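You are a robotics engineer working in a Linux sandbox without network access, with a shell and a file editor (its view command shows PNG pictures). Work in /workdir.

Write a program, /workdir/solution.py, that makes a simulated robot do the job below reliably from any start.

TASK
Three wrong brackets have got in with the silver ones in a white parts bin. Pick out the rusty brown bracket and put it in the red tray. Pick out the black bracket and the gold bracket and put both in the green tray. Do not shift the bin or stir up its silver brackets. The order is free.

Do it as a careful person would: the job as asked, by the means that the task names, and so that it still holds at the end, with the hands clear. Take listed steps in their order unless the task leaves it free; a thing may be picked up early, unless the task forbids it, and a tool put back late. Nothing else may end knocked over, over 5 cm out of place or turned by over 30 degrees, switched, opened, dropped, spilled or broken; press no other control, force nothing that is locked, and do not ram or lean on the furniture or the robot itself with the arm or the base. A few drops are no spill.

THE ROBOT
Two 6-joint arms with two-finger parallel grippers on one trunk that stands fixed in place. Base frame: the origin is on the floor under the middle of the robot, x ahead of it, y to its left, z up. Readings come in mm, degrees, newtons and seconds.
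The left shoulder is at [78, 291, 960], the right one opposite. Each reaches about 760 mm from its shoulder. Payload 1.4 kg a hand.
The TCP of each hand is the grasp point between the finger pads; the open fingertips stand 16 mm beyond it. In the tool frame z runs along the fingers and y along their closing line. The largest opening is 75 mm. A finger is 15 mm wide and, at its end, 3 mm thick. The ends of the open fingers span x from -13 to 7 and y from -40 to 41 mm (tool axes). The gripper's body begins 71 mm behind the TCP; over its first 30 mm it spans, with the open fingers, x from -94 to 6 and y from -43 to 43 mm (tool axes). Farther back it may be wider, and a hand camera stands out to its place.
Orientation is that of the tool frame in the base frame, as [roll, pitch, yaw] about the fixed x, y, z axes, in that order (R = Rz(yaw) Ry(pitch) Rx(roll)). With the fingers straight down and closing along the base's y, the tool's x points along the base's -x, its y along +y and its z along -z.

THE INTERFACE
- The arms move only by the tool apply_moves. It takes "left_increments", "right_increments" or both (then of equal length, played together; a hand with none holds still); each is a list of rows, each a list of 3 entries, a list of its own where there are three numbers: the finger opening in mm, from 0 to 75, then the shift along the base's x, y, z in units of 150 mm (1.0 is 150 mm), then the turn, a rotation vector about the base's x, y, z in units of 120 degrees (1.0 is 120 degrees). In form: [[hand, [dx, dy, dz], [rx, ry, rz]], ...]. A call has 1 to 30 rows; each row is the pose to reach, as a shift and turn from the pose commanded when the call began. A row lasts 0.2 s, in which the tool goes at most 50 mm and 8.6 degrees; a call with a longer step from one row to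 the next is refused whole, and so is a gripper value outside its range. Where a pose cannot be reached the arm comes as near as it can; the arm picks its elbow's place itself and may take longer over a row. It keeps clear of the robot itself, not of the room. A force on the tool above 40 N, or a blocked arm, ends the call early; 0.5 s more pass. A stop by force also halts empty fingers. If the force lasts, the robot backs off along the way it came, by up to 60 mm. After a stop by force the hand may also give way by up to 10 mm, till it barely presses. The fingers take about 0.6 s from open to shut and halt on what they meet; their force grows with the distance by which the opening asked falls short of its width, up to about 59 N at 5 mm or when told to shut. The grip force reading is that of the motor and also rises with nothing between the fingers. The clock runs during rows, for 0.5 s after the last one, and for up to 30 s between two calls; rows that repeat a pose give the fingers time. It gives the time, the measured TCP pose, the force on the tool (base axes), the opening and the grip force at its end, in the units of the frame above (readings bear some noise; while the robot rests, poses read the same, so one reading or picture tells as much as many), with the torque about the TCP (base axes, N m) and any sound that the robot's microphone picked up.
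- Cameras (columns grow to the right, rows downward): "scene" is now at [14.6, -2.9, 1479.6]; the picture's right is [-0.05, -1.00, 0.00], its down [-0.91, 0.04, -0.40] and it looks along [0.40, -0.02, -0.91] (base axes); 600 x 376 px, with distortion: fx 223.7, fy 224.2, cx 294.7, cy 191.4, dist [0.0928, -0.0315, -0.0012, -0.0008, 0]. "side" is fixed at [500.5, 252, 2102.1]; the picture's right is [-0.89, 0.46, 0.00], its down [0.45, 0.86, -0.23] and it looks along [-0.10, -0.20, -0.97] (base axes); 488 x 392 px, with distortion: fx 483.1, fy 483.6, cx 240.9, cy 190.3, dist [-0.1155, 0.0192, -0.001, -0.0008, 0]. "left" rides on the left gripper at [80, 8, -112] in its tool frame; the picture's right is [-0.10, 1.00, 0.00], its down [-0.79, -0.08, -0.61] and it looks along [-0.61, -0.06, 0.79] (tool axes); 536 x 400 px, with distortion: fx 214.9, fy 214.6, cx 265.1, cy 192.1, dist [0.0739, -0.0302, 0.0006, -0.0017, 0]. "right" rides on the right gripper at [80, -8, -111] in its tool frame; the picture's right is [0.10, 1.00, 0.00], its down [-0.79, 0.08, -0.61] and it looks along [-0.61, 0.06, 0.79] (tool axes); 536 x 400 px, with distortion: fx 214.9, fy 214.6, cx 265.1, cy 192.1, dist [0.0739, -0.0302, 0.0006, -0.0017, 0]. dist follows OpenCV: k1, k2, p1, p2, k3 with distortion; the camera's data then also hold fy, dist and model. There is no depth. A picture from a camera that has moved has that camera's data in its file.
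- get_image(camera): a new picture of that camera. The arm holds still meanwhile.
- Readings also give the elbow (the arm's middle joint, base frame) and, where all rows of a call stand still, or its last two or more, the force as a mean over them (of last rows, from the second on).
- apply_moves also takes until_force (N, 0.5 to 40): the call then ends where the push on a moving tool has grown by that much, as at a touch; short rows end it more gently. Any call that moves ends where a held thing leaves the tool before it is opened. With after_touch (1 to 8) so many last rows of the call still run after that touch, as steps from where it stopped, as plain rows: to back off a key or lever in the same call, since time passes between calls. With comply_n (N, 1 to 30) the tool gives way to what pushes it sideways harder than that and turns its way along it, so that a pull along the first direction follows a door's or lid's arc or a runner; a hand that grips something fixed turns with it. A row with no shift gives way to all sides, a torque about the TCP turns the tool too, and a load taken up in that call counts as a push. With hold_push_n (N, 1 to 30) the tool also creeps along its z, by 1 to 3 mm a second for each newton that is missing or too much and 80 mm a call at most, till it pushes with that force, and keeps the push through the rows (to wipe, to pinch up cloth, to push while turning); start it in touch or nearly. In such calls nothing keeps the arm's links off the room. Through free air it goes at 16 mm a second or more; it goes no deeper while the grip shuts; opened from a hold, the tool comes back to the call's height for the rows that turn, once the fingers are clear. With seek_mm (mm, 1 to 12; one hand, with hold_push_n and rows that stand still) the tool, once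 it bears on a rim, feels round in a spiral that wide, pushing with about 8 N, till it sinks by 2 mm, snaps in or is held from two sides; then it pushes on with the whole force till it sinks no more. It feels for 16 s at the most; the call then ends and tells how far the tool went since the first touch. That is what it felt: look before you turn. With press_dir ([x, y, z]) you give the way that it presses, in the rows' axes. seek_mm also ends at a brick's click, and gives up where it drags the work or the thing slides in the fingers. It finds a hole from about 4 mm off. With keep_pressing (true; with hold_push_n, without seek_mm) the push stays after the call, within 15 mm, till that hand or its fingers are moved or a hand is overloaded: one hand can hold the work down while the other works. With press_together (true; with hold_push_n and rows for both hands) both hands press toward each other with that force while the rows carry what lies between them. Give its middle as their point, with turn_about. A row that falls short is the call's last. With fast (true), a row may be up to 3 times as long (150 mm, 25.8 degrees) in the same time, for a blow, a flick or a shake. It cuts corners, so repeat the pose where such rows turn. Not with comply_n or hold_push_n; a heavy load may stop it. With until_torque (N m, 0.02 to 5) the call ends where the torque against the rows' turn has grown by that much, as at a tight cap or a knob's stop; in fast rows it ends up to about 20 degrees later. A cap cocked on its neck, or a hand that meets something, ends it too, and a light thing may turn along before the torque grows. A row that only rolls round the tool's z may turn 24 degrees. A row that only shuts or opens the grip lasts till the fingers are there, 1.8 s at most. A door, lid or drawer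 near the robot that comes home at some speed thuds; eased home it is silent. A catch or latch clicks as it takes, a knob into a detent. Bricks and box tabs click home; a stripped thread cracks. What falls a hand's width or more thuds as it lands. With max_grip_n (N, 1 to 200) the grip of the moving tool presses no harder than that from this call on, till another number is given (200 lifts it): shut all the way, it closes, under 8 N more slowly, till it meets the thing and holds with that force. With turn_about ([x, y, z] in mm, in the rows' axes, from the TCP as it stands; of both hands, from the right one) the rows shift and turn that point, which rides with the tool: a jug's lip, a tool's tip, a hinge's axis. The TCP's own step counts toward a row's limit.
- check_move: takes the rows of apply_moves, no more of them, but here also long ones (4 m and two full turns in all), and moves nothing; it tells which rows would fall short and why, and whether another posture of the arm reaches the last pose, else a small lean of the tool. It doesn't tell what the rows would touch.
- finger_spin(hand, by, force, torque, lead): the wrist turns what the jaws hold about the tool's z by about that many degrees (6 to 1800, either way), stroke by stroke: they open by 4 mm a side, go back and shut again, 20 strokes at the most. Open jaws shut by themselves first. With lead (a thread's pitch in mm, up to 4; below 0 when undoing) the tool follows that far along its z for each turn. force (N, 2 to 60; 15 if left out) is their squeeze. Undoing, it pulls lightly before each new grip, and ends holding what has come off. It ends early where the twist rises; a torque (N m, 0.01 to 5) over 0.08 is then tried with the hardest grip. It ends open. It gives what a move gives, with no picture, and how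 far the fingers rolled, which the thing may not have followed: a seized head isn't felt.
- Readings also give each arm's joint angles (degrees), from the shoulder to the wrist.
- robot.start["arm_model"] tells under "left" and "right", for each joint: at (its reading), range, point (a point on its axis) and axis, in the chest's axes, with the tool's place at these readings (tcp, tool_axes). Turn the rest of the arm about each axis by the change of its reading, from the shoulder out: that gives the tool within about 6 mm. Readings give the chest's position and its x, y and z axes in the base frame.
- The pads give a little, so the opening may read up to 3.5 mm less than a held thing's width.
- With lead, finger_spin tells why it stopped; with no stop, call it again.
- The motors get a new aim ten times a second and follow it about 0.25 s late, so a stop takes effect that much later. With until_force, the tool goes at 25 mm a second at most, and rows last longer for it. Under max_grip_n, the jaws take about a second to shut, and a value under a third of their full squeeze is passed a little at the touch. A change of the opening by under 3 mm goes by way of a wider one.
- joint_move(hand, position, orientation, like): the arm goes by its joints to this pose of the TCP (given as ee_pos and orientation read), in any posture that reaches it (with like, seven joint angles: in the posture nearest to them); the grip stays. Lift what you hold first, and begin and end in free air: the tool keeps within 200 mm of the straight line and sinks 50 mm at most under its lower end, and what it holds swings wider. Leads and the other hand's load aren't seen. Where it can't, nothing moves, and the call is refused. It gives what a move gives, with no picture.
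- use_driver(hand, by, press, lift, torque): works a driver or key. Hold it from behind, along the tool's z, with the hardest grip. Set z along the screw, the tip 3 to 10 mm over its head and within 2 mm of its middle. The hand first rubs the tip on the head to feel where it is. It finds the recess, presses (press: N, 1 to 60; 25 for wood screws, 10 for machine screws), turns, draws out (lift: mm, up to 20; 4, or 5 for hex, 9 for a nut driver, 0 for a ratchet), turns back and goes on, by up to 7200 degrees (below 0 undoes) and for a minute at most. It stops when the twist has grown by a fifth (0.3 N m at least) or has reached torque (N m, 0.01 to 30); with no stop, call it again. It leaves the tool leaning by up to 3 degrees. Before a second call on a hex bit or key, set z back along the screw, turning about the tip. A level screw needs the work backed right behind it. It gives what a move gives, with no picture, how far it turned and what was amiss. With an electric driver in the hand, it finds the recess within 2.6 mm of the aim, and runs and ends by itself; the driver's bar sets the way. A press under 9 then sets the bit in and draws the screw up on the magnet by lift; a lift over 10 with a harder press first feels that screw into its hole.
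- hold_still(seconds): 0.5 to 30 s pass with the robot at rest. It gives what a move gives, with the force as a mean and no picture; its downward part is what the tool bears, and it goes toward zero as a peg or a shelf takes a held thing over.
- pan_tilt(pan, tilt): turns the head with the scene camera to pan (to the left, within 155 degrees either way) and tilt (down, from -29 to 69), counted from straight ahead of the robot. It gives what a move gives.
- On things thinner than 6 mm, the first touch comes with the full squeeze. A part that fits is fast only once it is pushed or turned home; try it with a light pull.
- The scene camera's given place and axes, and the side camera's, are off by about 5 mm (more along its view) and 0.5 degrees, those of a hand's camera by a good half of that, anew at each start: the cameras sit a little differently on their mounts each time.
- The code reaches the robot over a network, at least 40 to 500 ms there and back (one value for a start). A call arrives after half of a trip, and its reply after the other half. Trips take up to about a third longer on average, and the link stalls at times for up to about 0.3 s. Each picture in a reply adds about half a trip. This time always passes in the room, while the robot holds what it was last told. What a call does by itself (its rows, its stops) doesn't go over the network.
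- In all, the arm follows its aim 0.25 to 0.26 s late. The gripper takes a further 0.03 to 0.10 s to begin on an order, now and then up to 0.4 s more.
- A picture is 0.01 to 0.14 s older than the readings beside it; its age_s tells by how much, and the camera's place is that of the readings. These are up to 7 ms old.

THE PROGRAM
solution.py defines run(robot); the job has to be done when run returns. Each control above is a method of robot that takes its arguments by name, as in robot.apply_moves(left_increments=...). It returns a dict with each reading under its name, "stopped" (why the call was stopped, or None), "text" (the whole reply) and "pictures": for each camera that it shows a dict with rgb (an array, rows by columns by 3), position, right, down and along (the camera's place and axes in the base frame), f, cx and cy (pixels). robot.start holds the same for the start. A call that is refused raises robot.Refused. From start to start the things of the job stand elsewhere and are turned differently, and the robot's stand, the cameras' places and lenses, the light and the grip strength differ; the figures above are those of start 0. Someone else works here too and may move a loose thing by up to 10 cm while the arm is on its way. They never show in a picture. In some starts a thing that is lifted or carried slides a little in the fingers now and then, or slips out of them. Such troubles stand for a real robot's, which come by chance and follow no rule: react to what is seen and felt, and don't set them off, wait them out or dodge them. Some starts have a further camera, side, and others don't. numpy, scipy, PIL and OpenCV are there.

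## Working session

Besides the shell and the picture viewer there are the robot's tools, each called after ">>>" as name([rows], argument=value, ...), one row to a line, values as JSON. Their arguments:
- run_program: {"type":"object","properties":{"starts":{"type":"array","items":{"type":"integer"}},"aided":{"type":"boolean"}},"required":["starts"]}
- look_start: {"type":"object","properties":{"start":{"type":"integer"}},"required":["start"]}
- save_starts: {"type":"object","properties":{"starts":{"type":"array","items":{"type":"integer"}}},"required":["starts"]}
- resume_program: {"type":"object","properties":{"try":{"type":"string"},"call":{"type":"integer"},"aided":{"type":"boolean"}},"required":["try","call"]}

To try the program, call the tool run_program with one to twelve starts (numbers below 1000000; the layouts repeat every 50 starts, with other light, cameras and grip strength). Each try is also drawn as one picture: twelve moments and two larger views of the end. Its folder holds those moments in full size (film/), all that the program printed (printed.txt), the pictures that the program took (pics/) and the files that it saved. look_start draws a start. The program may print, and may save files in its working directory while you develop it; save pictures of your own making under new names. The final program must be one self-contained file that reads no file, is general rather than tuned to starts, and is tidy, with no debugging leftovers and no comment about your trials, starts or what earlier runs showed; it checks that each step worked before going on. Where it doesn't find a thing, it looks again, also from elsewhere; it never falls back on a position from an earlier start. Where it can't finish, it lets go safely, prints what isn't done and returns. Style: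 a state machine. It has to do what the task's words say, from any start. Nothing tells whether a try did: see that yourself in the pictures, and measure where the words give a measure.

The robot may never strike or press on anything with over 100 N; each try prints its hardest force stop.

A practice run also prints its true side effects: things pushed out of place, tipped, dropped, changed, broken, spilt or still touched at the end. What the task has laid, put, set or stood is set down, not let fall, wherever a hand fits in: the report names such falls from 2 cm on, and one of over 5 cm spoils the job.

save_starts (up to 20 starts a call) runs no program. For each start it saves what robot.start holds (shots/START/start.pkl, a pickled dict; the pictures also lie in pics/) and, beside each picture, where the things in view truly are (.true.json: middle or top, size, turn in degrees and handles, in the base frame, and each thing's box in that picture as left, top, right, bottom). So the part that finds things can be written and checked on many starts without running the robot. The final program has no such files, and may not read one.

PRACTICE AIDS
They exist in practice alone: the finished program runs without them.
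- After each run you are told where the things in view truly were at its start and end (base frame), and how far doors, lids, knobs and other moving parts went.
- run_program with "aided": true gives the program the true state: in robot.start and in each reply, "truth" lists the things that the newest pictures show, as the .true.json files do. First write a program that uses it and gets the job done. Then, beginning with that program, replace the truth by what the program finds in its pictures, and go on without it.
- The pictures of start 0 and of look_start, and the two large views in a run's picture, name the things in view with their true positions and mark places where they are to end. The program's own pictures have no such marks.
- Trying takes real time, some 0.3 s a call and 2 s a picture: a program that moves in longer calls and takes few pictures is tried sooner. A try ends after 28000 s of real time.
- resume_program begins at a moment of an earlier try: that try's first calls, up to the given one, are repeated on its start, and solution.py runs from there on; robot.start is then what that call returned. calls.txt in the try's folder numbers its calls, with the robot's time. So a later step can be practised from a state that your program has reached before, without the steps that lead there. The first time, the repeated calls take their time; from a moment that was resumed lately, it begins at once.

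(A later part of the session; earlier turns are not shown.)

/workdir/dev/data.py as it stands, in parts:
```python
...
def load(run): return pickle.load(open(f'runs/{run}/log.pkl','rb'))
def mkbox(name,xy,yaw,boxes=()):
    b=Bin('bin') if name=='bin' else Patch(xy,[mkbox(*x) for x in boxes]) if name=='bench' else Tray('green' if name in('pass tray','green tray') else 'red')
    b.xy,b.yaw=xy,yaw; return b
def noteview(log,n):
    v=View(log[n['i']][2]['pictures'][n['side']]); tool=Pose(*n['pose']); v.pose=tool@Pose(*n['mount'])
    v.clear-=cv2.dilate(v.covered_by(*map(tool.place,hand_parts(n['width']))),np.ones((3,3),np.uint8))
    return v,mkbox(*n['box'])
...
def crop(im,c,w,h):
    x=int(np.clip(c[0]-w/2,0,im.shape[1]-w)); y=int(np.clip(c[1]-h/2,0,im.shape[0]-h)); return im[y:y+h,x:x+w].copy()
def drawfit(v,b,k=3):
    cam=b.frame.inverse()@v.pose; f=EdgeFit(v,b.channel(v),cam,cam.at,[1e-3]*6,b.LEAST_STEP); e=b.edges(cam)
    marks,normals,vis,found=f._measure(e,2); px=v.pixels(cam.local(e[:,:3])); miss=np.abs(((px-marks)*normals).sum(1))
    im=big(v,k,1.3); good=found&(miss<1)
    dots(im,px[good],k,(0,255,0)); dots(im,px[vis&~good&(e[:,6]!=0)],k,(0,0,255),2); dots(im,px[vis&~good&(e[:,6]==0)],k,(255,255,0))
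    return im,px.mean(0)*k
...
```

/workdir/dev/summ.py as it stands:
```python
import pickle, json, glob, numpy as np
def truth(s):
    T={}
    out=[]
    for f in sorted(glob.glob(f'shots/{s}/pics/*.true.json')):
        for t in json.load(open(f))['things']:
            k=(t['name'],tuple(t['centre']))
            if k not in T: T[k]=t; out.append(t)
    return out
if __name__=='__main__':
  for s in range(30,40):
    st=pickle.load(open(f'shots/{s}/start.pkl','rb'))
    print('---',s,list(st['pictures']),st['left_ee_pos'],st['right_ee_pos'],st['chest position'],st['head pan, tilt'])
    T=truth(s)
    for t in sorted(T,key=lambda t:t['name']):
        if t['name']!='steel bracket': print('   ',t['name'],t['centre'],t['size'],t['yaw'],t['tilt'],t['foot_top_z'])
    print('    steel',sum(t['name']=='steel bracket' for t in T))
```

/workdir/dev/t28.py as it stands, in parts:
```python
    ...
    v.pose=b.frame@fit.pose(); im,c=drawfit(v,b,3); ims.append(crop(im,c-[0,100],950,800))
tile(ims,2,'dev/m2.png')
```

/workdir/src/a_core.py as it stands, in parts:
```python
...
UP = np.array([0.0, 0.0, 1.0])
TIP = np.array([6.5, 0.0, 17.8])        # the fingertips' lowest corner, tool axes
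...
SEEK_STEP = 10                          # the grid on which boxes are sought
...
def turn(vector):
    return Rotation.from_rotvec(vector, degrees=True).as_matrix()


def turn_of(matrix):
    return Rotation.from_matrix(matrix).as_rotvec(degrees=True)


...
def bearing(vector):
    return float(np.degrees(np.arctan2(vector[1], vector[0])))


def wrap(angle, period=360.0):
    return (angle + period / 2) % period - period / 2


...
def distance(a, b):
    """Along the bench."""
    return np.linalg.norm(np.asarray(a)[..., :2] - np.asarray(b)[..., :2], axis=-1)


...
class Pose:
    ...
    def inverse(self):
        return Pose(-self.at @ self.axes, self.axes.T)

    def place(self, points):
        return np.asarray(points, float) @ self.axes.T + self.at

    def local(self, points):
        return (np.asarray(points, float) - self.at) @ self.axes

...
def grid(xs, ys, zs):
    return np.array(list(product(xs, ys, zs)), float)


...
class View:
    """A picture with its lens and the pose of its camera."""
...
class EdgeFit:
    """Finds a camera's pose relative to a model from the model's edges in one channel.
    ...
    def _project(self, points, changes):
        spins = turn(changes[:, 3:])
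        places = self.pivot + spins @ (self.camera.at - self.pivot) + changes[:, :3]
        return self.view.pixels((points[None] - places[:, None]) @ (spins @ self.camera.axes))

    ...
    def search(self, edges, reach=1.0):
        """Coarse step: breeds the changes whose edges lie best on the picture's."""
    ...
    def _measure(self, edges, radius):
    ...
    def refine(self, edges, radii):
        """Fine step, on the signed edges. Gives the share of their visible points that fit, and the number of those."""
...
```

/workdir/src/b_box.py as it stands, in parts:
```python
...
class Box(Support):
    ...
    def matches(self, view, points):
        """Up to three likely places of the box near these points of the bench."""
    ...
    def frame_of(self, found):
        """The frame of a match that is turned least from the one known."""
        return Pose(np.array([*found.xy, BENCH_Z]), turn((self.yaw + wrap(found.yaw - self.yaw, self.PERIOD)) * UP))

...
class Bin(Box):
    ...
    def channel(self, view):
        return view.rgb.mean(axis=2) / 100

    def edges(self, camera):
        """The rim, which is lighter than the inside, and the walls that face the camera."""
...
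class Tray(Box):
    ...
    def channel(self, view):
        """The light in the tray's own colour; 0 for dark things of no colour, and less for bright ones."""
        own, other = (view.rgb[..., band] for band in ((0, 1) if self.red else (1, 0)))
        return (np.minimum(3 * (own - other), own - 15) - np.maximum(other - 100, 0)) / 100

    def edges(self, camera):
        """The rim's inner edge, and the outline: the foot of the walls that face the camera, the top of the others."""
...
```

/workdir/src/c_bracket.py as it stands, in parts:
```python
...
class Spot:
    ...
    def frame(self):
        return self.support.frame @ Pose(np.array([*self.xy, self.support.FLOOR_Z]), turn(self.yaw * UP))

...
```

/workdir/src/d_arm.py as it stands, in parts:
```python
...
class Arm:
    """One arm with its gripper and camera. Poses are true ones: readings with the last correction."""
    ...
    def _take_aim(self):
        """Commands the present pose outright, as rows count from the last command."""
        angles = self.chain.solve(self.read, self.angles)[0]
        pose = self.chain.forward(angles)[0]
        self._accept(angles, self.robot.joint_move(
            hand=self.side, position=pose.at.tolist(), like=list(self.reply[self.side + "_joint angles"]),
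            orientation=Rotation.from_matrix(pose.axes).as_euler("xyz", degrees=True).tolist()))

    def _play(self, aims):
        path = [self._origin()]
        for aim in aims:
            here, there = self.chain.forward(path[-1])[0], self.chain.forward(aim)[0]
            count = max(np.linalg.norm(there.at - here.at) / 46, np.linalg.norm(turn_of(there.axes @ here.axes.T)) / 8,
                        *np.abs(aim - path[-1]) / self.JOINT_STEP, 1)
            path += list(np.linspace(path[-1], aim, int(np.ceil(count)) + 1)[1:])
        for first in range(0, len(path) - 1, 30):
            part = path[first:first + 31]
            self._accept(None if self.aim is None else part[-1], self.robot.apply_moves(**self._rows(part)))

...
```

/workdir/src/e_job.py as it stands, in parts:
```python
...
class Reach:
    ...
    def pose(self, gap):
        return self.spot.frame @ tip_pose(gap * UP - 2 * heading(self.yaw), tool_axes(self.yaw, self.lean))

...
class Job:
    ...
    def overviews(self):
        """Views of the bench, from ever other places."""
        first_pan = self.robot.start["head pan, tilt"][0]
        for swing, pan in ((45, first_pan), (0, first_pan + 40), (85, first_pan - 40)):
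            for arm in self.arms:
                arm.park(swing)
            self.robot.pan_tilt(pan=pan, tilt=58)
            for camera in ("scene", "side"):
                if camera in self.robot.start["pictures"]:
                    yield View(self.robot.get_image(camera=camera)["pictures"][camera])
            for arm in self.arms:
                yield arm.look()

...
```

>>> run_program(starts=[332,333,334,335,336,337,338,328,310,305], aided=true)

```text
start 332: the program ran to its end; ended at 182 s after 87 calls; force stops 0; side effects: none; picture: runs/016_start332/film.png
truly, at the start (base frame, mm): black bracket middle [426.0, -30.0, 824.0], turned 0.0 degrees; pass tray middle [507.0, 190.0, 794.0], turned 115.0 degrees; yellow zinc bracket middle [426.0, -57.0, 824.0], turned 0.0 degrees; rusty bracket middle [426.0, -3.0, 824.0], turned 0.0 degrees; reject tray middle [370.0, -204.0, 794.0], turned 108.0 degrees; steel bracket middle [474.0, -69.0, 826.0], turned -13.0 degrees; steel bracket middle [473.0, -52.0, 829.0], turned 153.0 degrees; steel bracket middle [472.0, -49.0, 829.0], turned 153.0 degrees; steel bracket middle [467.0, -38.0, 824.0], turned 117.0 degrees; steel bracket middle [475.0, -38.0, 827.0], turned 165.0 degrees; white parts bin middle [450.0, -30.0, 813.0], turned -90.0 degrees; steel bracket middle [474.0, 7.0, 824.0], turned -179.0 degrees; steel bracket middle [492.0, -47.0, 831.0], turned 85.0 degrees; steel bracket middle [485.0, -24.0, 826.0], turned -93.0 degrees; steel bracket middle [478.0, -9.0, 824.0], turned 177.0 degrees; steel bracket middle [621.0, 224.0, 784.0], turned -26.0 degrees
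truly, at the end (base frame, mm): black bracket middle [498.0, 207.0, 788.0], turned -18.0 degrees; pass tray middle [507.0, 190.0, 794.0], turned 115.0 degrees; yellow zinc bracket middle [514.0, 169.0, 788.0], turned 8.0 degrees; rusty bracket middle [371.0, -204.0, 789.0], turned 17.0 degrees; reject tray middle [370.0, -204.0, 794.0], turned 108.0 degrees; sample button middle [603.0, 605.0, 821.0], slid to -0.0 (shut 0.0, open 2.0)
truly, parts that move: sample button slides from 0 (shut) to 2 (open) mm: -0 at the start, -0 to -0 on the way, -0 at the end; lamp button slides from 0 (shut) to 2 (open) mm: -0 at the start, -0 to -0 on the way, -0 at the end
calls 88 cpu 22 done [True, True, True]

start 333: the program ran to its end; ended at 162 s after 87 calls; force stops 0; side effects: none; picture: runs/016_start333/film.png
truly, at the start (base frame, mm): black bracket middle [376.0, 20.0, 824.0], turned 0.0 degrees; pass tray middle [431.0, 298.0, 794.0], turned 38.0 degrees; yellow zinc bracket middle [376.0, -7.0, 824.0], turned 0.0 degrees; rusty bracket middle [376.0, 47.0, 824.0], turned 0.0 degrees; reject tray middle [489.0, -203.0, 794.0], turned 1.0 degrees; steel bracket middle [424.0, -19.0, 826.0], turned -13.0 degrees; steel bracket middle [423.0, -2.0, 829.0], turned 153.0 degrees; steel bracket middle [422.0, 1.0, 829.0], turned 153.0 degrees; steel bracket middle [417.0, 12.0, 824.0], turned 117.0 degrees; steel bracket middle [425.0, 12.0, 827.0], turned 165.0 degrees; white parts bin middle [400.0, 20.0, 813.0], turned -90.0 degrees; steel bracket middle [442.0, 3.0, 831.0], turned 85.0 degrees; steel bracket middle [424.0, 57.0, 824.0], turned -179.0 degrees; steel bracket middle [428.0, 41.0, 824.0], turned 177.0 degrees; steel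 bracket middle [435.0, 26.0, 826.0], turned -93.0 degrees; steel bracket middle [571.0, 274.0, 784.0], turned -26.0 degrees
truly, at the end (base frame, mm): black bracket middle [450.0, 311.0, 789.0], turned -43.0 degrees; pass tray middle [431.0, 298.0, 794.0], turned 38.0 degrees; yellow zinc bracket middle [413.0, 283.0, 788.0], turned 0.0 degrees; rusty bracket middle [487.0, -201.0, 788.0], turned 16.0 degrees; reject tray middle [489.0, -203.0, 794.0], turned 1.0 degrees; pocket tray middle [582.0, 480.0, 784.0], turned -90.0 degrees; steel bracket middle [571.0, 340.0, 783.0], turned 8.0 degrees; lamp plug middle [564.0, -694.0, 832.0], turned 180.0 degrees
truly, parts that move: sample button slides from 0 (shut) to 2 (open) mm: -0 at the start, -0 to -0 on the way, -0 at the end; lamp button slides from 0 (shut) to 2 (open) mm: -0 at the start, -0 to -0 on the way, -0 at the end
calls 88 cpu 21 done [True, True, True]

start 334: the program ran to its end; ended at 160 s after 96 calls; force stops 0; side effects: none; picture: runs/016_start334/film.png
truly, at the start (base frame, mm): black bracket middle [476.0, -30.0, 824.0], turned 0.0 degrees; pass tray middle [522.0, 152.0, 794.0], turned -146.0 degrees; yellow zinc bracket middle [476.0, -57.0, 824.0], turned 0.0 degrees; rusty bracket middle [476.0, -3.0, 824.0], turned 0.0 degrees; reject tray middle [496.0, -262.0, 794.0], turned -62.0 degrees; steel bracket middle [524.0, 7.0, 824.0], turned -179.0 degrees; white parts bin middle [500.0, -30.0, 813.0], turned -90.0 degrees; steel bracket middle [528.0, -9.0, 824.0], turned 177.0 degrees; steel bracket middle [517.0, -38.0, 824.0], turned 117.0 degrees; steel bracket middle [525.0, -38.0, 827.0], turned 165.0 degrees; steel bracket middle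 [522.0, -49.0, 829.0], turned 153.0 degrees; steel bracket middle [523.0, -52.0, 829.0], turned 153.0 degrees; steel bracket middle [535.0, -24.0, 826.0], turned -93.0 degrees; steel bracket middle [524.0, -69.0, 826.0], turned -13.0 degrees; steel bracket middle [542.0, -47.0, 831.0], turned 85.0 degrees
truly, at the end (base frame, mm): black bracket middle [506.0, 137.0, 789.0], turned -57.0 degrees; pass tray middle [522.0, 152.0, 794.0], turned -146.0 degrees; yellow zinc bracket middle [545.0, 162.0, 788.0], turned -33.0 degrees; rusty bracket middle [496.0, -261.0, 789.0], turned 24.0 degrees; reject tray middle [496.0, -262.0, 794.0], turned -62.0 degrees
truly, parts that move: lamp button slides from 0 (shut) to 2 (open) mm: -0 at the start, -0 to -0 on the way, -0 at the end
calls 97 cpu 26 done [True, True, True]

start 335: the program ran to its end; ended at 161 s after 93 calls; force stops 0; side effects: none; picture: runs/016_start335/film.png
truly, at the start (base frame, mm): black bracket middle [426.0, 70.0, 824.0], turned 0.0 degrees; pass tray middle [384.0, 214.0, 794.0], turned -107.0 degrees; yellow zinc bracket middle [426.0, 43.0, 824.0], turned 0.0 degrees; rusty bracket middle [426.0, 97.0, 824.0], turned 0.0 degrees; reject tray middle [428.0, -143.0, 794.0], turned 91.0 degrees; steel bracket middle [474.0, 107.0, 824.0], turned -179.0 degrees; steel bracket middle [478.0, 91.0, 824.0], turned 177.0 degrees; white parts bin middle [450.0, 70.0, 813.0], turned -90.0 degrees; steel bracket middle [467.0, 62.0, 824.0], turned 117.0 degrees; steel bracket middle [475.0, 62.0, 827.0], turned 165.0 degrees; steel bracket middle [472.0, 51.0, 829.0], turned 153.0 degrees; steel bracket middle [473.0, 48.0, 829.0], turned 153.0 degrees;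 steel bracket middle [485.0, 76.0, 826.0], turned -93.0 degrees; steel bracket middle [474.0, 31.0, 826.0], turned -13.0 degrees; steel bracket middle [492.0, 53.0, 831.0], turned 85.0 degrees; steel bracket middle [621.0, 324.0, 784.0], turned -26.0 degrees
truly, at the end (base frame, mm): black bracket middle [390.0, 237.0, 788.0], turned -14.0 degrees; pass tray middle [384.0, 214.0, 794.0], turned -107.0 degrees; yellow zinc bracket middle [376.0, 192.0, 788.0], turned -15.0 degrees; rusty bracket middle [429.0, -143.0, 788.0], turned 4.0 degrees; reject tray middle [428.0, -143.0, 794.0], turned 91.0 degrees
truly, parts that move: lamp button slides from 0 (shut) to 2 (open) mm: -0 at the start, -0 to -0 on the way, -0 at the end
calls 94 cpu 25 done [True, True, True]

start 336: the program ran to its end; ended at 148 s after 96 calls; force stops 0; side effects: none; picture: runs/016_start336/film.png
truly, at the start (base frame, mm): black bracket middle [426.0, 20.0, 824.0], turned 0.0 degrees; pass tray middle [507.0, 235.0, 794.0], turned 94.0 degrees; yellow zinc bracket middle [426.0, -7.0, 824.0], turned 0.0 degrees; rusty bracket middle [426.0, 47.0, 824.0], turned 0.0 degrees; reject tray middle [392.0, -241.0, 794.0], turned -171.0 degrees; steel bracket middle [474.0, 57.0, 824.0], turned -179.0 degrees; steel bracket middle [478.0, 41.0, 824.0], turned 177.0 degrees; white parts bin middle [450.0, 20.0, 813.0], turned -90.0 degrees; steel bracket middle [475.0, 12.0, 827.0], turned 165.0 degrees; steel bracket middle [485.0, 26.0, 826.0], turned -93.0 degrees; steel bracket middle [472.0, 1.0, 829.0], turned 153.0 degrees; steel bracket middle [473.0, -2.0, 829.0], turned 153.0 degrees; steel bracket middle [474.0, -19.0, 826.0], turned -13.0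 degrees; steel bracket middle [492.0, 3.0, 831.0], turned 85.0 degrees; steel bracket middle [621.0, 274.0, 784.0], turned -26.0 degrees; steel bracket middle [675.0, 200.0, 784.0], turned -85.0 degrees
truly, at the end (base frame, mm): black bracket middle [506.0, 257.0, 789.0], turned 14.0 degrees; pass tray middle [507.0, 235.0, 794.0], turned 94.0 degrees; yellow zinc bracket middle [510.0, 212.0, 788.0], turned -11.0 degrees; rusty bracket middle [391.0, -242.0, 788.0], turned 10.0 degrees; reject tray middle [392.0, -241.0, 794.0], turned -171.0 degrees
truly, parts that move: lamp button slides from 0 (shut) to 2 (open) mm: -0 at the start, -0 to -0 on the way, -0 at the end
calls 97 cpu 23 done [True, True, True]

start 337: the program ran to its end; ended at 380 s after 222 calls; force stops 0; side effects: none; picture: runs/016_start337/film.png
truly, at the start (base frame, mm): black bracket middle [376.0, 20.0, 824.0], turned 0.0 degrees; pass tray middle [385.0, 279.0, 794.0], turned 30.0 degrees; yellow zinc bracket middle [376.0, -7.0, 824.0], turned 0.0 degrees; rusty bracket middle [376.0, 47.0, 824.0], turned 0.0 degrees; reject tray middle [305.0, -116.0, 794.0], turned 155.0 degrees; steel bracket middle [424.0, 57.0, 824.0], turned -179.0 degrees; steel bracket middle [428.0, 41.0, 824.0], turned 177.0 degrees; steel bracket middle [424.0, -19.0, 826.0], turned -13.0 degrees; steel bracket middle [423.0, -2.0, 829.0], turned 153.0 degrees; steel bracket middle [422.0, 1.0, 829.0], turned 153.0 degrees; steel bracket middle [427.0, -18.0, 824.0], turned -11.0 degrees; steel bracket middle [417.0, 12.0, 824.0], turned 117.0 degrees; steel bracket middle [435.0, 26.0, 826.0], turned -93.0 degrees; steel bracket middle [425.0, 12.0, 827.0],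 turned 165.0 degrees; white parts bin middle [400.0, 20.0, 813.0], turned -90.0 degrees; steel bracket middle [442.0, 3.0, 831.0], turned 85.0 degrees
truly, at the end (base frame, mm): black bracket middle [390.0, 22.0, 825.0], turned -16.0 degrees; pass tray middle [385.0, 279.0, 794.0], turned 30.0 degrees; yellow zinc bracket middle [376.0, -7.0, 824.0], turned 0.0 degrees; rusty bracket middle [310.0, -109.0, 789.0], turned 57.0 degrees; reject tray middle [305.0, -116.0, 794.0], turned 155.0 degrees; pocket tray middle [582.0, 480.0, 784.0], turned -90.0 degrees; steel bracket middle [571.0, 340.0, 783.0], turned 8.0 degrees; sample button middle [553.0, 655.0, 821.0], slid to -0.0 (shut 0.0, open 2.0); lamp plug middle [564.0, -694.0, 832.0], turned 180.0 degrees
truly, parts that move: sample button slides from 0 (shut) to 2 (open) mm: -0 at the start, -0 to -0 on the way, -0 at the end
SETBACK 44 approach gold the left arm can't grip it
SETBACK 53 approach gold the right arm can't grip it
SETBACK 70 grip black the grip missed
SETBACK 97 grip black the left arm stopped short (stopped in row 3 (left hand): the held thing left the tool; the commanded pose is now the measured one)
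SETBACK 114 grip black the grip missed
SETBACK 141 grip black the grip missed
SETBACK 157 grip black the grip missed
SETBACK 173 grip black the grip missed
SETBACK 178 inspect black the bin was not where it had been seen
SETBACK 201 descend black the hand didn't get down to its goal
SETBACK 220 descend black the hand didn't get down to its goal
Not done: the gold bracket is not known to be in the green tray. the right arm can't grip it
Not done: the black bracket is not known to be in the green tray. the hand didn't get down to its goal
calls 223 cpu 90 done [True, False, False]

start 338: the program ran to its end; ended at 157 s after 89 calls; force stops 0; side effects: none; picture: runs/016_start338/film.png
truly, at the start (base frame, mm): black bracket middle [376.0, -30.0, 824.0], turned 0.0 degrees; pass tray middle [453.0, 127.0, 794.0], turned 52.0 degrees; yellow zinc bracket middle [376.0, -57.0, 824.0], turned 0.0 degrees; rusty bracket middle [376.0, -3.0, 824.0], turned 0.0 degrees; reject tray middle [495.0, -192.0, 794.0], turned -105.0 degrees; steel bracket middle [424.0, -69.0, 826.0], turned -13.0 degrees; steel bracket middle [423.0, -52.0, 829.0], turned 153.0 degrees; steel bracket middle [422.0, -49.0, 829.0], turned 153.0 degrees; steel bracket middle [417.0, -38.0, 824.0], turned 117.0 degrees; steel bracket middle [425.0, -38.0, 827.0], turned 165.0 degrees; steel bracket middle [442.0, -47.0, 831.0], turned 85.0 degrees; white parts bin middle [400.0, -30.0, 813.0], turned -90.0 degrees; steel bracket middle [435.0, -24.0, 826.0], turned -93.0 degrees; steel bracket middle [428.0, -9.0, 824.0], turned 177.0 degrees; steel bracket middle [424.0, 7.0, 824.0], turned -179.0 degrees; steel bracket middle [571.0, 224.0, 784.0], turned -26.0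 degrees
truly, at the end (base frame, mm): black bracket middle [435.0, 115.0, 788.0], turned -20.0 degrees; pass tray middle [453.0, 127.0, 794.0], turned 52.0 degrees; yellow zinc bracket middle [467.0, 143.0, 788.0], turned -23.0 degrees; rusty bracket middle [498.0, -191.0, 789.0], turned -5.0 degrees; reject tray middle [495.0, -192.0, 794.0], turned -105.0 degrees; sample button middle [553.0, 605.0, 821.0], slid to -0.0 (shut 0.0, open 2.0); pocket tray middle [582.0, 430.0, 784.0], turned -90.0 degrees; tare button middle [553.0, 655.0, 821.0], slid to -0.0 (shut 0.0, open 2.0); scale power button middle [553.0, 699.0, 821.0], slid to -0.0 (shut 0.0, open 2.0); steel bracket middle [571.0, 290.0, 783.0], turned 8.0 degrees
truly, parts that move: sample button slides from 0 (shut) to 2 (open) mm: -0 at the start, -0 to -0 on the way, -0 at the end; tare button slides from 0 (shut) to 2 (open) mm: -0 at the start, -0 to -0 on the way, -0 at the end; scale power button slides from 0 (shut) to 2 (open) mm: -0 at the start, -0 to -0 on the way, -0 at the end; lamp button slides from 0 (shut) to 2 (open) mm: -0 at the start, -0 to -0 on the way, -0 at the end
calls 90 cpu 25 done [True, True, True]

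start 328: the program ran to its end; ended at 158 s after 96 calls; force stops 0; side effects: none; picture: runs/016_start328/film.png
truly, at the start (base frame, mm): black bracket middle [287.0, 315.0, 824.0], turned 45.0 degrees; pass tray middle [136.0, 537.0, 794.0], turned -118.0 degrees; yellow zinc bracket middle [306.0, 296.0, 824.0], turned 45.0 degrees; rusty bracket middle [268.0, 334.0, 824.0], turned 45.0 degrees; reject tray middle [409.0, 93.0, 794.0], turned 132.0 degrees; steel bracket middle [334.0, 334.0, 829.0], turned -162.0 degrees; steel bracket middle [336.0, 333.0, 829.0], turned -162.0 degrees; steel bracket middle [327.0, 345.0, 827.0], turned -150.0 degrees; steel bracket middle [322.0, 339.0, 824.0], turned 162.0 degrees; steel bracket middle [309.0, 366.0, 824.0], turned -138.0 degrees; steel bracket middle [346.0, 350.0, 831.0], turned 130.0 degrees; steel bracket middle [324.0, 361.0, 826.0], turned -48.0 degrees; steel bracket middle [295.0, 376.0, 824.0], turned -134.0 degrees; steel bracket middle [349.0, 322.0, 826.0], turned 32.0 degrees; steel bracket middle [350.0, 325.0, 824.0], turned 34.0 degrees; white parts bin middle [304.0, 332.0, 813.0], turned -45.0 degrees
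truly, at the end (base frame, mm): black bracket middle [147.0, 551.0, 788.0], turned 78.0 degrees; pass tray middle [136.0, 537.0, 794.0], turned -118.0 degrees; yellow zinc bracket middle [126.0, 518.0, 788.0], turned 77.0 degrees; rusty bracket middle [409.0, 96.0, 788.0], turned -29.0 degrees; reject tray middle [409.0, 93.0, 794.0], turned 132.0 degrees; steel bracket middle [295.0, 376.0, 824.0], turned -134.0 degrees; steel bracket middle [309.0, 367.0, 824.0], turned -138.0 degrees; steel bracket middle [324.0, 362.0, 826.0], turned -48.0 degrees; steel bracket middle [327.0, 345.0, 827.0], turned -150.0 degrees; steel bracket middle [346.0, 350.0, 831.0], turned 131.0 degrees; white parts bin middle [304.0, 332.0, 813.0], turned -45.0 degrees; steel bracket middle [349.0, 322.0, 826.0], turned 32.0 degrees; steel bracket middle [246.0, 633.0, 784.0], turned 19.0 degrees; steel bracket middle [336.0, 619.0, 784.0], turned -40.0 degrees; steel bracket middle [198.0, 680.0, 783.0], turned 53.0 degrees; steel bracket middle [357.0, 711.0, 784.0], turned -30.0 degrees
truly, parts that move: right cupboard left door turns from 0 (shut) to 100 (open) degrees: 0 at the start, 0 to 0 on the way, 0 at the end
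calls 97 cpu 28 done [True, True, True]

start 310: the program ran to its end; ended at 175 s after 100 calls; force stops 0; side effects: none; picture: runs/016_start310/film.png
truly, at the start (base frame, mm): black bracket middle [526.0, 20.0, 824.0], turned 0.0 degrees; pass tray middle [536.0, 272.0, 794.0], turned 178.0 degrees; yellow zinc bracket middle [526.0, -7.0, 824.0], turned 0.0 degrees; rusty bracket middle [526.0, 47.0, 824.0], turned 0.0 degrees; reject tray middle [466.0, -232.0, 794.0], turned 113.0 degrees; steel bracket middle [574.0, -19.0, 826.0], turned -13.0 degrees; steel bracket middle [573.0, -2.0, 829.0], turned 153.0 degrees; steel bracket middle [577.0, -18.0, 824.0], turned -11.0 degrees; steel bracket middle [572.0, 1.0, 829.0], turned 153.0 degrees; steel bracket middle [567.0, 12.0, 824.0], turned 117.0 degrees; white parts bin middle [550.0, 20.0, 813.0], turned -90.0 degrees; steel bracket middle [575.0, 12.0, 827.0], turned 165.0 degrees; steel bracket middle [592.0, 3.0, 831.0], turned 85.0 degrees; steel bracket middle [585.0, 26.0, 826.0], turned -93.0 degrees; steel bracket middle [578.0, 41.0, 824.0], turned 177.0 degrees; steel bracket middle [574.0, 57.0, 824.0], turned -179.0 degrees
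truly, at the end (base frame, mm): black bracket middle [515.0, 273.0, 788.0], turned 2.0 degrees; pass tray middle [536.0, 272.0, 794.0], turned 178.0 degrees; yellow zinc bracket middle [560.0, 270.0, 788.0], turned 1.0 degrees; rusty bracket middle [470.0, -228.0, 788.0], turned 10.0 degrees; reject tray middle [466.0, -232.0, 794.0], turned 113.0 degrees
calls 101 cpu 33 done [True, True, True]

start 305: the program ran to its end; ended at 195 s after 104 calls; force stops 0; side effects: none; picture: runs/016_start305/film.png
truly, at the start (base frame, mm): black bracket middle [526.0, 20.0, 824.0], turned 0.0 degrees; pass tray middle [642.0, 174.0, 794.0], turned -35.0 degrees; yellow zinc bracket middle [526.0, -7.0, 824.0], turned 0.0 degrees; rusty bracket middle [526.0, 47.0, 824.0], turned 0.0 degrees; reject tray middle [448.0, -213.0, 794.0], turned -150.0 degrees; steel bracket middle [574.0, 57.0, 824.0], turned -179.0 degrees; white parts bin middle [550.0, 20.0, 813.0], turned -90.0 degrees; steel bracket middle [578.0, 41.0, 824.0], turned 177.0 degrees; steel bracket middle [567.0, 12.0, 824.0], turned 117.0 degrees; steel bracket middle [575.0, 12.0, 827.0], turned 165.0 degrees; steel bracket middle [572.0, 1.0, 829.0], turned 153.0 degrees; steel bracket middle [573.0, -2.0, 829.0], turned 153.0 degrees; steel bracket middle [585.0, 26.0, 826.0], turned -93.0 degrees; steel bracket middle [574.0, -19.0, 826.0], turned -13.0 degrees; steel bracket middle [577.0, -18.0, 824.0], turned -11.0 degrees; steel bracket middle [592.0, 3.0, 831.0], turned 85.0 degrees
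truly, at the end (base frame, mm): black bracket middle [626.0, 185.0, 789.0], turned -35.0 degrees; pass tray middle [642.0, 174.0, 794.0], turned -35.0 degrees; yellow zinc bracket middle [667.0, 165.0, 788.0], turned -10.0 degrees; rusty bracket middle [451.0, -218.0, 788.0], turned 12.0 degrees; reject tray middle [448.0, -213.0, 794.0], turned -150.0 degrees
calls 105 cpu 30 done [True, True, True]
```

```bash
cd /workdir && cut -c1-215 runs/016_start337/trace.txt | sed -n '1,22p;40,100p'
```

```text
  0 SURVEY rusty left w 75.1
  6    seek bin 1.11 [394.6, 29.0] 90.7
  6    seek red tray 1.73 [299.1, -104.9] -24.5
  6    seek green tray 1.48 [375.8, 280.9] 31.0
  6 CHOOSE rusty left w 75.1
  6 LOOK_OUT rusty right w 75.1
  7    look 135 cost [0.6] [379.6, 6.6, 888.0] lean 15.0
  8 INSPECT rusty right w 75.1
  9    calib right True [77.3, -6.0, -107.7]
  9    locate bin True [0.88] box [402.2, 22.5] 91.2 tip [-16.8, 24.7, 61.1] lvl [-2.3, 1.8] -9.0 J [43.9, 35.9, 72.6, 58.6, 82.4, -29.7] F [-1.1, -2.1, -0.3]
  9    sight rusty bin False 0.81 (True, [26.1, 29.2], -91.3)
  9 APPROACH rusty right w 75.1
 10    plan 52 cost [20.6] bin [26.1, 29.2] -91.3 yaw 0 lean 15 open 25
 12    locate bin True [0.96] box [397.0, 29.4] 90.8 tip [19.0, 26.4, 63.8] lvl [-1.4, 0.5] -13.5 J [48.1, 40.2, 63.9, 63.2, 101.0, 47.2] F [-6.6, -7.7, -2.9]
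 12    sight rusty bin True 0.89 (False, [25.5, 28.5], -90.1)
 12 DESCEND rusty right w 25.0
 14    locate bin True [0.96] box [395.6, 31.5] 90.2 tip [23.8, 31.4, 34.5] lvl [-0.3, -0.3] -11.1 J [49.0, 42.4, 67.4, 58.8, 100.4, 47.6] F [-0.4, -1.0, 1.0]
 14    sight rusty bin True 0.95 (False, [25.3, 29.5], -88.8)
 16    locate bin True [0.85] box [394.8, 31.8] 88.8 tip [24.1, 30.7, 16.0] lvl [1.4, -1.8] -8.6 J [49.3, 45.0, 67.5, 57.4, 100.9, 46.8] F [-2.2, -2.4, -0.1]
 16    sight rusty bin True 0.96 (False, [25.0, 27.2], -88.7)
 18    locate bin True [0.87] box [395.7, 31.5] 88.5 tip [24.7, 31.9, 16.0] lvl [1.8, -1.8] -7.6 J [49.2, 47.6, 63.0, 61.4, 100.8, 48.3] F [-4.0, -5.2, -0.9]
 18    sight rusty bin True 0.96 (False, [25.2, 27.4], -90.0)
 39 INSPECT gold left w 75.1
 40    calib left True [78.5, 6.3, -107.6]
 40    locate bin True [0.7, 0.7, 0.7, 0.23, 0.03] box [400.2, 18.0] 90.7 tip [34.8, 21.2, 74.7] lvl [9.2, 1.5] 5.8 J [38.1, 27.3, 86.3, 53.4, 82.1, -30.0] F [1.4, -1.8, 1.5]
 40    sight gold bin False 0.89 (True, [-24.4, 27.6], -92.3)
 40 APPROACH gold left w 75.1
 41    plan 52 cost [13.8] bin [-24.4, 27.6] -92.3 yaw 0 lean 15 open 25
 43    locate bin True [0.58, 0.81, 0.75, 0.04, 0.24] box [404.1, 16.8] 90.8 tip [-24.2, 32.9, 60.9] lvl [2.3, 0.4] 0.2 J [42.2, 28.4, 87.5, 45.7, 94.2, 41.0] F [-0.9, 2.3, -0.7]
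 43    sight gold bin True 0.93 (False, [-34.8, 25.7], -90.3)
 43    plan NONE 0
 43 SETBACK the left arm can't grip it
 43 RECOVER gold left w 24.8
 44 CHOOSE gold left w 24.8
 46 LOOK_OUT gold right w 22.3
 47    look 135 cost [0.6] [390.5, -6.7, 888.0] lean 15.0
 48 INSPECT gold right w 74.4
 49    locate bin True [0.8, 0.77, 0.76, 0.52, 0.18] box [400.0, 22.1] 91.1 tip [-31.3, 11.3, 77.9] lvl [-8.4, 1.9] 6.7 J [42.0, 32.9, 77.5, 54.0, 83.1, -30.0] F [-3.5, -4.1, -1.1]
 49    sight gold bin False 0.89 (True, [-26.5, 26.1], -88.0)
 49 APPROACH gold right w 74.4
 50    plan 52 cost [22.4] bin [-26.5, 26.1] -88.0 yaw 0 lean 15 open 25
 52    locate bin True [0.57, 0.85, 0.78] box [405.4, 33.3] 91.5 tip [-36.4, 32.3, 62.6] lvl [-2.4, 0.6] 1.6 J [41.1, 26.7, 90.0, 44.3, 94.5, 38.4] F [3.7, 4.0, 0.6]
 52    sight gold bin True 0.94 (False, [-33.9, 25.3], -91.1)
 52    plan NONE 0
 52 SETBACK the right arm can't grip it
 52 RECOVER gold right w 25.3
 53 CHOOSE gold right w 25.3
 55 LOOK_OUT black left w 24.8
 56    look 135 cost [1.0] [381.8, 43.5, 888.0] lean 15.0
 57 INSPECT black left w 74.8
 58    locate bin True [0.61, 0.87, 0.89, 0.4, 0.84] box [405.3, 17.4] 89.4 tip [24.7, 19.4, 66.9] lvl [5.2, -4.2] -3.8 J [38.0, 26.7, 87.1, 48.9, 89.0, 1.1] F [0.1, 1.1, 0.5]
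 58    sight black bin False 0.87 (True, [-0.5, 26.2], -91.4)
 58 APPROACH black left w 74.8
 59    plan 52 cost [0.0] bin [-0.5, 26.2] -91.4 yaw 0 lean 15 open 25
 61    locate bin True [0.78, 0.97, 0.78, 0.12, 0.28] box [396.6, 12.6] 90.5 tip [3.9, 21.3, 59.2] lvl [2.3, 2.2] -13.4 J [39.0, 32.0, 78.4, 57.7, 92.6, 37.4] F [-3.4, 3.6, -1.2]
 61    sight black bin True 0.8 (False, [-0.1, 28.8], -89.0)
 61 DESCEND black left w 25.6
 63    locate bin True [0.95] box [395.6, 10.9] 90.5 tip [1.8, 27.8, 31.9] lvl [2.7, 2.5] -12.6 J [42.8, 29.6, 88.6, 47.8, 100.1, 43.4] F [3.0, -2.9, -0.3]
 63    sight black bin True 0.92 (False, [0.0, 32.3], -91.0)
 65    locate bin True [0.99] box [394.7, 10.4] 90.4 tip [0.7, 28.8, 12.8] lvl [2.6, 1.2] -10.8 J [43.1, 30.5, 92.1, 42.9, 99.6, 41.7] F [-1.3, 1.6, 0.3]
 65    sight black bin True 0.86 (False, [-0.2, 23.7], 87.1)
 67    locate bin True [0.94] box [396.1, 12.0] 90.6 tip [-1.8, 29.9, 0.8] lvl [2.6, 1.5] -9.6 J [42.8, 32.2, 92.5, 41.0, 98.5, 39.7] F [-0.8, 0.4, 1.4]
 67 GRIP black left w 25.6
 69 SETBACK the grip missed
 69 RECOVER black left w 24.9
 71 CHOOSE black left w 24.9
 71 LOOK_OUT black left w 24.9
 72    look 135 cost [1.4] [370.4, 10.3, 888.0] lean 15.0
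 73 INSPECT black left w 75.1
 74    locate bin True [0.98] box [398.0, 14.8] 90.5 tip [-5.8, 26.0, 64.9] lvl [2.9, 0.2] -14.2 J [42.6, 28.7, 82.1, 53.1, 96.9, 31.2] F [-3.5, 3.3, -0.8]
 74    sight black bin False 0.85 (False, [-1.1, 27.1], -90.2)
 74 LOOK_OUT black left w 75.1
 75    look 135 cost [3.8] [339.5, 92.9, 968.0] lean 15.0
 76 INSPECT black left w 75.1
 77    locate bin True [0.75, 0.65, 0.64, 0.26, 0.34] box [413.5, 32.7] 89.2 tip [61.0, 73.8, 169.3] lvl [8.7, -2.4] 5.1 J [35.4, 11.9, 85.6, 68.4, 78.6, -35.6] F [-0.4, -0.7, -2.1]
 77    sight black bin False 0.81 (True, [0.9, 23.9], -91.8)
 77 APPROACH black left w 75.1
 78    plan 79 cost [0.0] bin [0.9, 23.9] -91.8 yaw 0 lean 15 open 25
 80    locate bin True [0.42, 0.38, 0.81] box [404.5, 11.5] 89.1 tip [19.4, 15.3, 66.5] lvl [6.1, -0.5] 1.1 J [35.6, 28.3, 86.2, 49.1, 90.0, 34.1] F [-0.7, 1.4, 0.5]
 80    sight black bin True 0.86 (True, [4.0, 23.7], -89.0)
 81    plan 83 cost [0.0] bin [4.0, 23.7] -89.0 yaw 0 lean 15 open 25
 83    locate bin True [0.65, 0.89, 0.6] box [396.9, 12.8] 90.4 tip [2.7, 19.8, 54.2] lvl [2.8, 1.2] -14.1 J [39.6, 29.2, 84.0, 52.0, 94.6, 39.8] F [-1.9, 2.4, 0.1]
 83    sight black bin True 0.81 (False, [-0.9, 30.8], -88.0)
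```

```bash
cd /workdir && export PYTHONPATH=$PYTHONPATH:dev; cat > dev/t36.py <<'EOF'
# twin scores: head views and look-outs
from data import *
import json,re
points = grid(range(-100, 800, SEEK_STEP), range(-900, 900, SEEK_STEP), [0])[:, :2]
def scatter(fit,edges,r):
    e=edges[edges[:,6]!=0]; marks,normals,vis,found=fit._measure(e,r)
    m=((fit._project(e[:,:3],fit.change[None])[0]-marks)*normals).sum(1)*e[:,6]
    m=m-np.median(m[found]) if found.sum() else m
    return float(np.where(found,np.minimum(np.abs(m),1.5),1.5)[vis].mean())
res=[]
for run in sys.argv[2:]:
    log,N,S=load(run); s=int(run.split('start')[1])%50
    from summ import truth
    tb=[t for t in truth(s) if t['name']=='white parts bin'][0]; tyaw=tb['yaw']+90; txy=np.array(tb['centre'][:2])
    for n,k,o in log[:N[0]['i']]:
        if n=='get_image' and k['camera'] in('scene','side'):
            v=View(o['pictures'][k['camera']]); b=Bin('bin'); b.yaw=tyaw
            for f in b.matches(v,points[distance(points,txy)<60])[:1]:
                rs=[]
                for twin in (0,90):
                    fr=b.frame_of(f)@Pose(np.zeros(3),turn(twin*UP)); cam=fr.inverse()@v.pose
                    fit = EdgeFit(v, b.channel(v), cam, b.HEIGHT * UP, [3, 3, 2, 0.3, 0.3, 2], b.LEAST_STEP)
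                    sh,c=fit.refine(b.edges(cam),(2,1.5,1.5)); rs+=[sh,scatter(fit,b.edges(cam),1.5)]
                res.append((run,k['camera'],0,rs))
    for n in N:
        if n['box'][0]!='bin' or n['i']>100: continue
        v,b=noteview(log,n)
        if b.frame.local(Pose(*n['pose']).place(TIP))[2]<95: continue
        rep=[o for nm,k,o in log[:n['i']] if nm in('apply_moves','joint_move')][-1]
        r=type('R',(),{'start':log[0][2]}); arm=Arm(r,n['side']); arm.mount=Pose(*n['mount']); arm.reply=rep
        b.yaw+=90*(abs(wrap(b.yaw-tyaw,180))>45); rs=[]
        for twin in (0,90):
            tool=(b.frame@Pose(np.zeros(3),turn(twin*UP))).inverse()@arm.pose
            fit = EdgeFit(v, b.channel(v), tool @ arm.mount, tool.at, np.array([9, 9, 5, 2.5, 2.5, 3.5]), b.LEAST_STEP)
            fit.search(b.edges(fit.pose())[::2]); fit.refine(b.edges(fit.pose()), (6, 4, 3)); sh,c=fit.refine(b.edges(fit.pose()), (2, 2))
            rs+=[sh,scatter(fit,b.edges(fit.pose()),2)]
        x,y,z=v.pose.local(b.rim).T
        res.append((run,'look' if n['width']>70 else 'over',n['i'],rs+[int((y<-0.85*z).sum())]))
pickle.dump(res,open(f'/tmp/t36_{sys.argv[1]}.pkl','wb'))
EOF
R=($(ls runs | grep -E '^01[456]')); (python dev/t36.py a ${R[@]:0:17} & python dev/t36.py b ${R[@]:17}; wait)
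cat > dev/t37.py <<'EOF'
import pickle,numpy as np
np.set_printoptions(suppress=True,precision=2,linewidth=200)
res=pickle.load(open('/tmp/t36_a.pkl','rb'))+pickle.load(open('/tmp/t36_b.pkl','rb'))
for kind in ('scene','side','look','over'):
    R=[r for r in res if r[1]==kind]
    if not R: continue
    R.sort(key=lambda r:r[3][3]-r[3][1]); a=np.array([r[3] for r in R])
    print(kind,len(R),'median',np.median(a,0))
    for r in R[:10]: print('   ',r[0],r[2],np.array(r[3]))
EOF
python dev/t37.py
```

```text
scene 34 median [1.   0.09 0.64 0.58]
    016_start337 0 [1.   0.16 1.   0.3 ]
    016_start328 0 [1.   0.14 1.   0.31]
    015_start229 0 [1.   0.08 0.85 0.39]
    014_start104 0 [1.   0.08 0.8  0.39]
    016_start332 0 [1.   0.1  0.76 0.48]
    015_start223 0 [1.   0.09 0.64 0.47]
    014_start106 0 [1.   0.1  0.64 0.49]
    015_start222 0 [1.   0.16 0.67 0.57]
    015_start226 0 [1.   0.06 0.81 0.47]
    015_start221 0 [1.   0.09 0.71 0.51]
side 1 median [0.89 0.24 0.73 0.51]
    016_start328 0 [0.89 0.24 0.73 0.51]
look 164 median [1.   0.14 0.87 0.4  0.  ]
    015_start226 40 [0.63 0.62 0.72 0.51 1.  ]
    014_start109 10 [0.86 0.41 0.92 0.35 0.  ]
    014_start103 13 [1.   0.09 1.   0.09 2.  ]
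    014_start139 69 [1.   0.09 1.   0.09 2.  ]
    014_start109 13 [1.   0.09 1.   0.08 2.  ]
    014_start114 12 [1.   0.06 1.   0.06 2.  ]
    014_start107 13 [1.   0.07 1.   0.07 2.  ]
    015_start217 13 [1.   0.04 1.   0.05 2.  ]
    015_start217 46 [1.   0.11 1.   0.11 2.  ]
    015_start223 36 [1.   0.13 0.98 0.13 0.  ]
over 108 median [1.   0.13 0.88 0.33 0.  ]
    015_start220 12 [0.77 0.49 0.98 0.23 0.  ]
    015_start217 16 [0.79 0.45 0.98 0.21 0.  ]
    015_start219 12 [0.98 0.16 0.97 0.16 0.  ]
    014_start106 42 [1.   0.12 0.98 0.13 0.  ]
    014_start112 28 [0.97 0.18 0.95 0.2  0.  ]
    015_start223 42 [1.   0.11 0.98 0.13 0.  ]
    015_start231 12 [1.   0.11 0.98 0.13 0.  ]
    015_start222 16 [1.   0.15 0.98 0.18 0.  ]
    016_start310 49 [0.99 0.13 0.96 0.16 0.  ]
    014_start114 15 [1.   0.13 0.98 0.16 0.  ]
```

```bash
cd /workdir && export PYTHONPATH=$PYTHONPATH:dev; cat > dev/t38.py <<'EOF'
from data import *
from summ import truth
points = grid(range(-100, 800, SEEK_STEP), range(-900, 900, SEEK_STEP), [0])[:, :2]
ims=[]
for run in ('016_start337','016_start328','015_start229'):
    log,N,S=load(run); s=int(run.split('start')[1])%50
    tb=[t for t in truth(s) if t['name']=='white parts bin'][0]; tyaw=tb['yaw']+90; txy=np.array(tb['centre'][:2])
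    o=[o for n,k,o in log if n=='get_image'][0]; v=View(o['pictures']['scene']); b=Bin('bin'); b.yaw=tyaw
    f=b.matches(v,points[distance(points,txy)<60])[0]; pose=v.pose
    for twin in (0,90):
        v.pose=pose; fr=b.frame_of(f)@Pose(np.zeros(3),turn(twin*UP)); cam=fr.inverse()@v.pose
        fit = EdgeFit(v, b.channel(v), cam, b.HEIGHT * UP, [3, 3, 2, 0.3, 0.3, 2], b.LEAST_STEP); fit.refine(b.edges(cam),(2,1.5,1.5)); print(run,twin,fit.change)
        bb=mkbox('bin',fr.at[:2],bearing(fr.axes[:,0])); v.pose=fr@fit.pose(); im,c=drawfit(v,bb,5); ims.append(crop(im,c,320,480))
top=np.hstack(ims); ims=[]
for a in ('015_start226:40','014_start109:10','015_start220:12','015_start217:16'):
    run,i=a.split(':'); log,N,S=load(run); n=[n for n in N if n['i']==int(i)][0]; v,b=noteview(log,n)
    rep=[o for nm,k,o in log[:n['i']] if nm in('apply_moves','joint_move')][-1]
    r=type('R',(),{'start':log[0][2]}); arm=Arm(r,n['side']); arm.mount=Pose(*n['mount']); arm.reply=rep
    tool=b.frame.inverse()@arm.pose; good=b.frame.inverse()@Pose(*n['pose'])
    fit = EdgeFit(v, b.channel(v), tool @ arm.mount, tool.at, np.array([9, 9, 5, 2.5, 2.5, 3.5]), b.LEAST_STEP)
    fit.search(b.edges(fit.pose())[::2]); c0=fit.change.copy(); fit.refine(b.edges(fit.pose()), (6, 4, 3)); r=fit.refine(b.edges(fit.pose()), (2, 2))
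    print(a,'true',good.at-tool.at,turn_of(good.axes@tool.axes.T),n['fits'],'search',c0,'fit',fit.change,r)
    v.pose=b.frame@fit.pose(); im,c=drawfit(v,b,2); ims.append(crop(im,c,480,520))
cv2.imwrite('dev/m2.png',np.vstack([top,np.hstack(ims)]))
EOF
python dev/t38.py
```

```text
016_start337 0 [-2.1  0.5  3.5 -0.  -0.2  0.5]
016_start337 90 [ 0.5  2.4 -5.7  0.3  0.   0.6]
016_start328 0 [-2.   0.1  2.6  0.  -0.2  0.3]
016_start328 90 [-0.9  2.5 -4.5  0.1  0.   0.3]
015_start229 0 [ 1.   0.7 -1.1 -0.2  0.2 -0. ]
015_start229 90 [-2.9  1.7 -4.1  0.7  0.1  0.1]
015_start226:40 true [0.  0.  2.1] [ 0.8 -0.2 -0. ] [1.0] search [ 0.1  7.3  7.4 -0.9  0.7 -0.3] fit [ 0.2  8.2  7.5 -1.8  1.4 -1.2] (0.6263736263736264, 57)
014_start109:10 true [0. 0. 5.] [ 2.9 -1.3 -0. ] [np.float64(0.97)] search [-0.  -1.2  6.   3.9 -0.9  0.3] fit [ 4.5 -0.4  2.9  4.4  1.9  0.9] (0.8639455782312925, 127)
015_start220:12 true [0.  0.  0.8] [0.1 0.  0. ] [1.0] search [-0.   0.1  1.2  0.2  0.  -1. ] fit [ 5.   6.2 -2.5 -3.9  3.9 -2.4] (0.7711864406779662, 91)
015_start217:16 true [0.  0.  1.9] [ 0.8 -0.7 -0. ] [1.0] search [ 0.6 -1.5  4.2  1.8  0.3  0.1] fit [ 4.5  5.2 -0.9 -2.6  2.8 -2.2] (0.7931034482758621, 92)
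```

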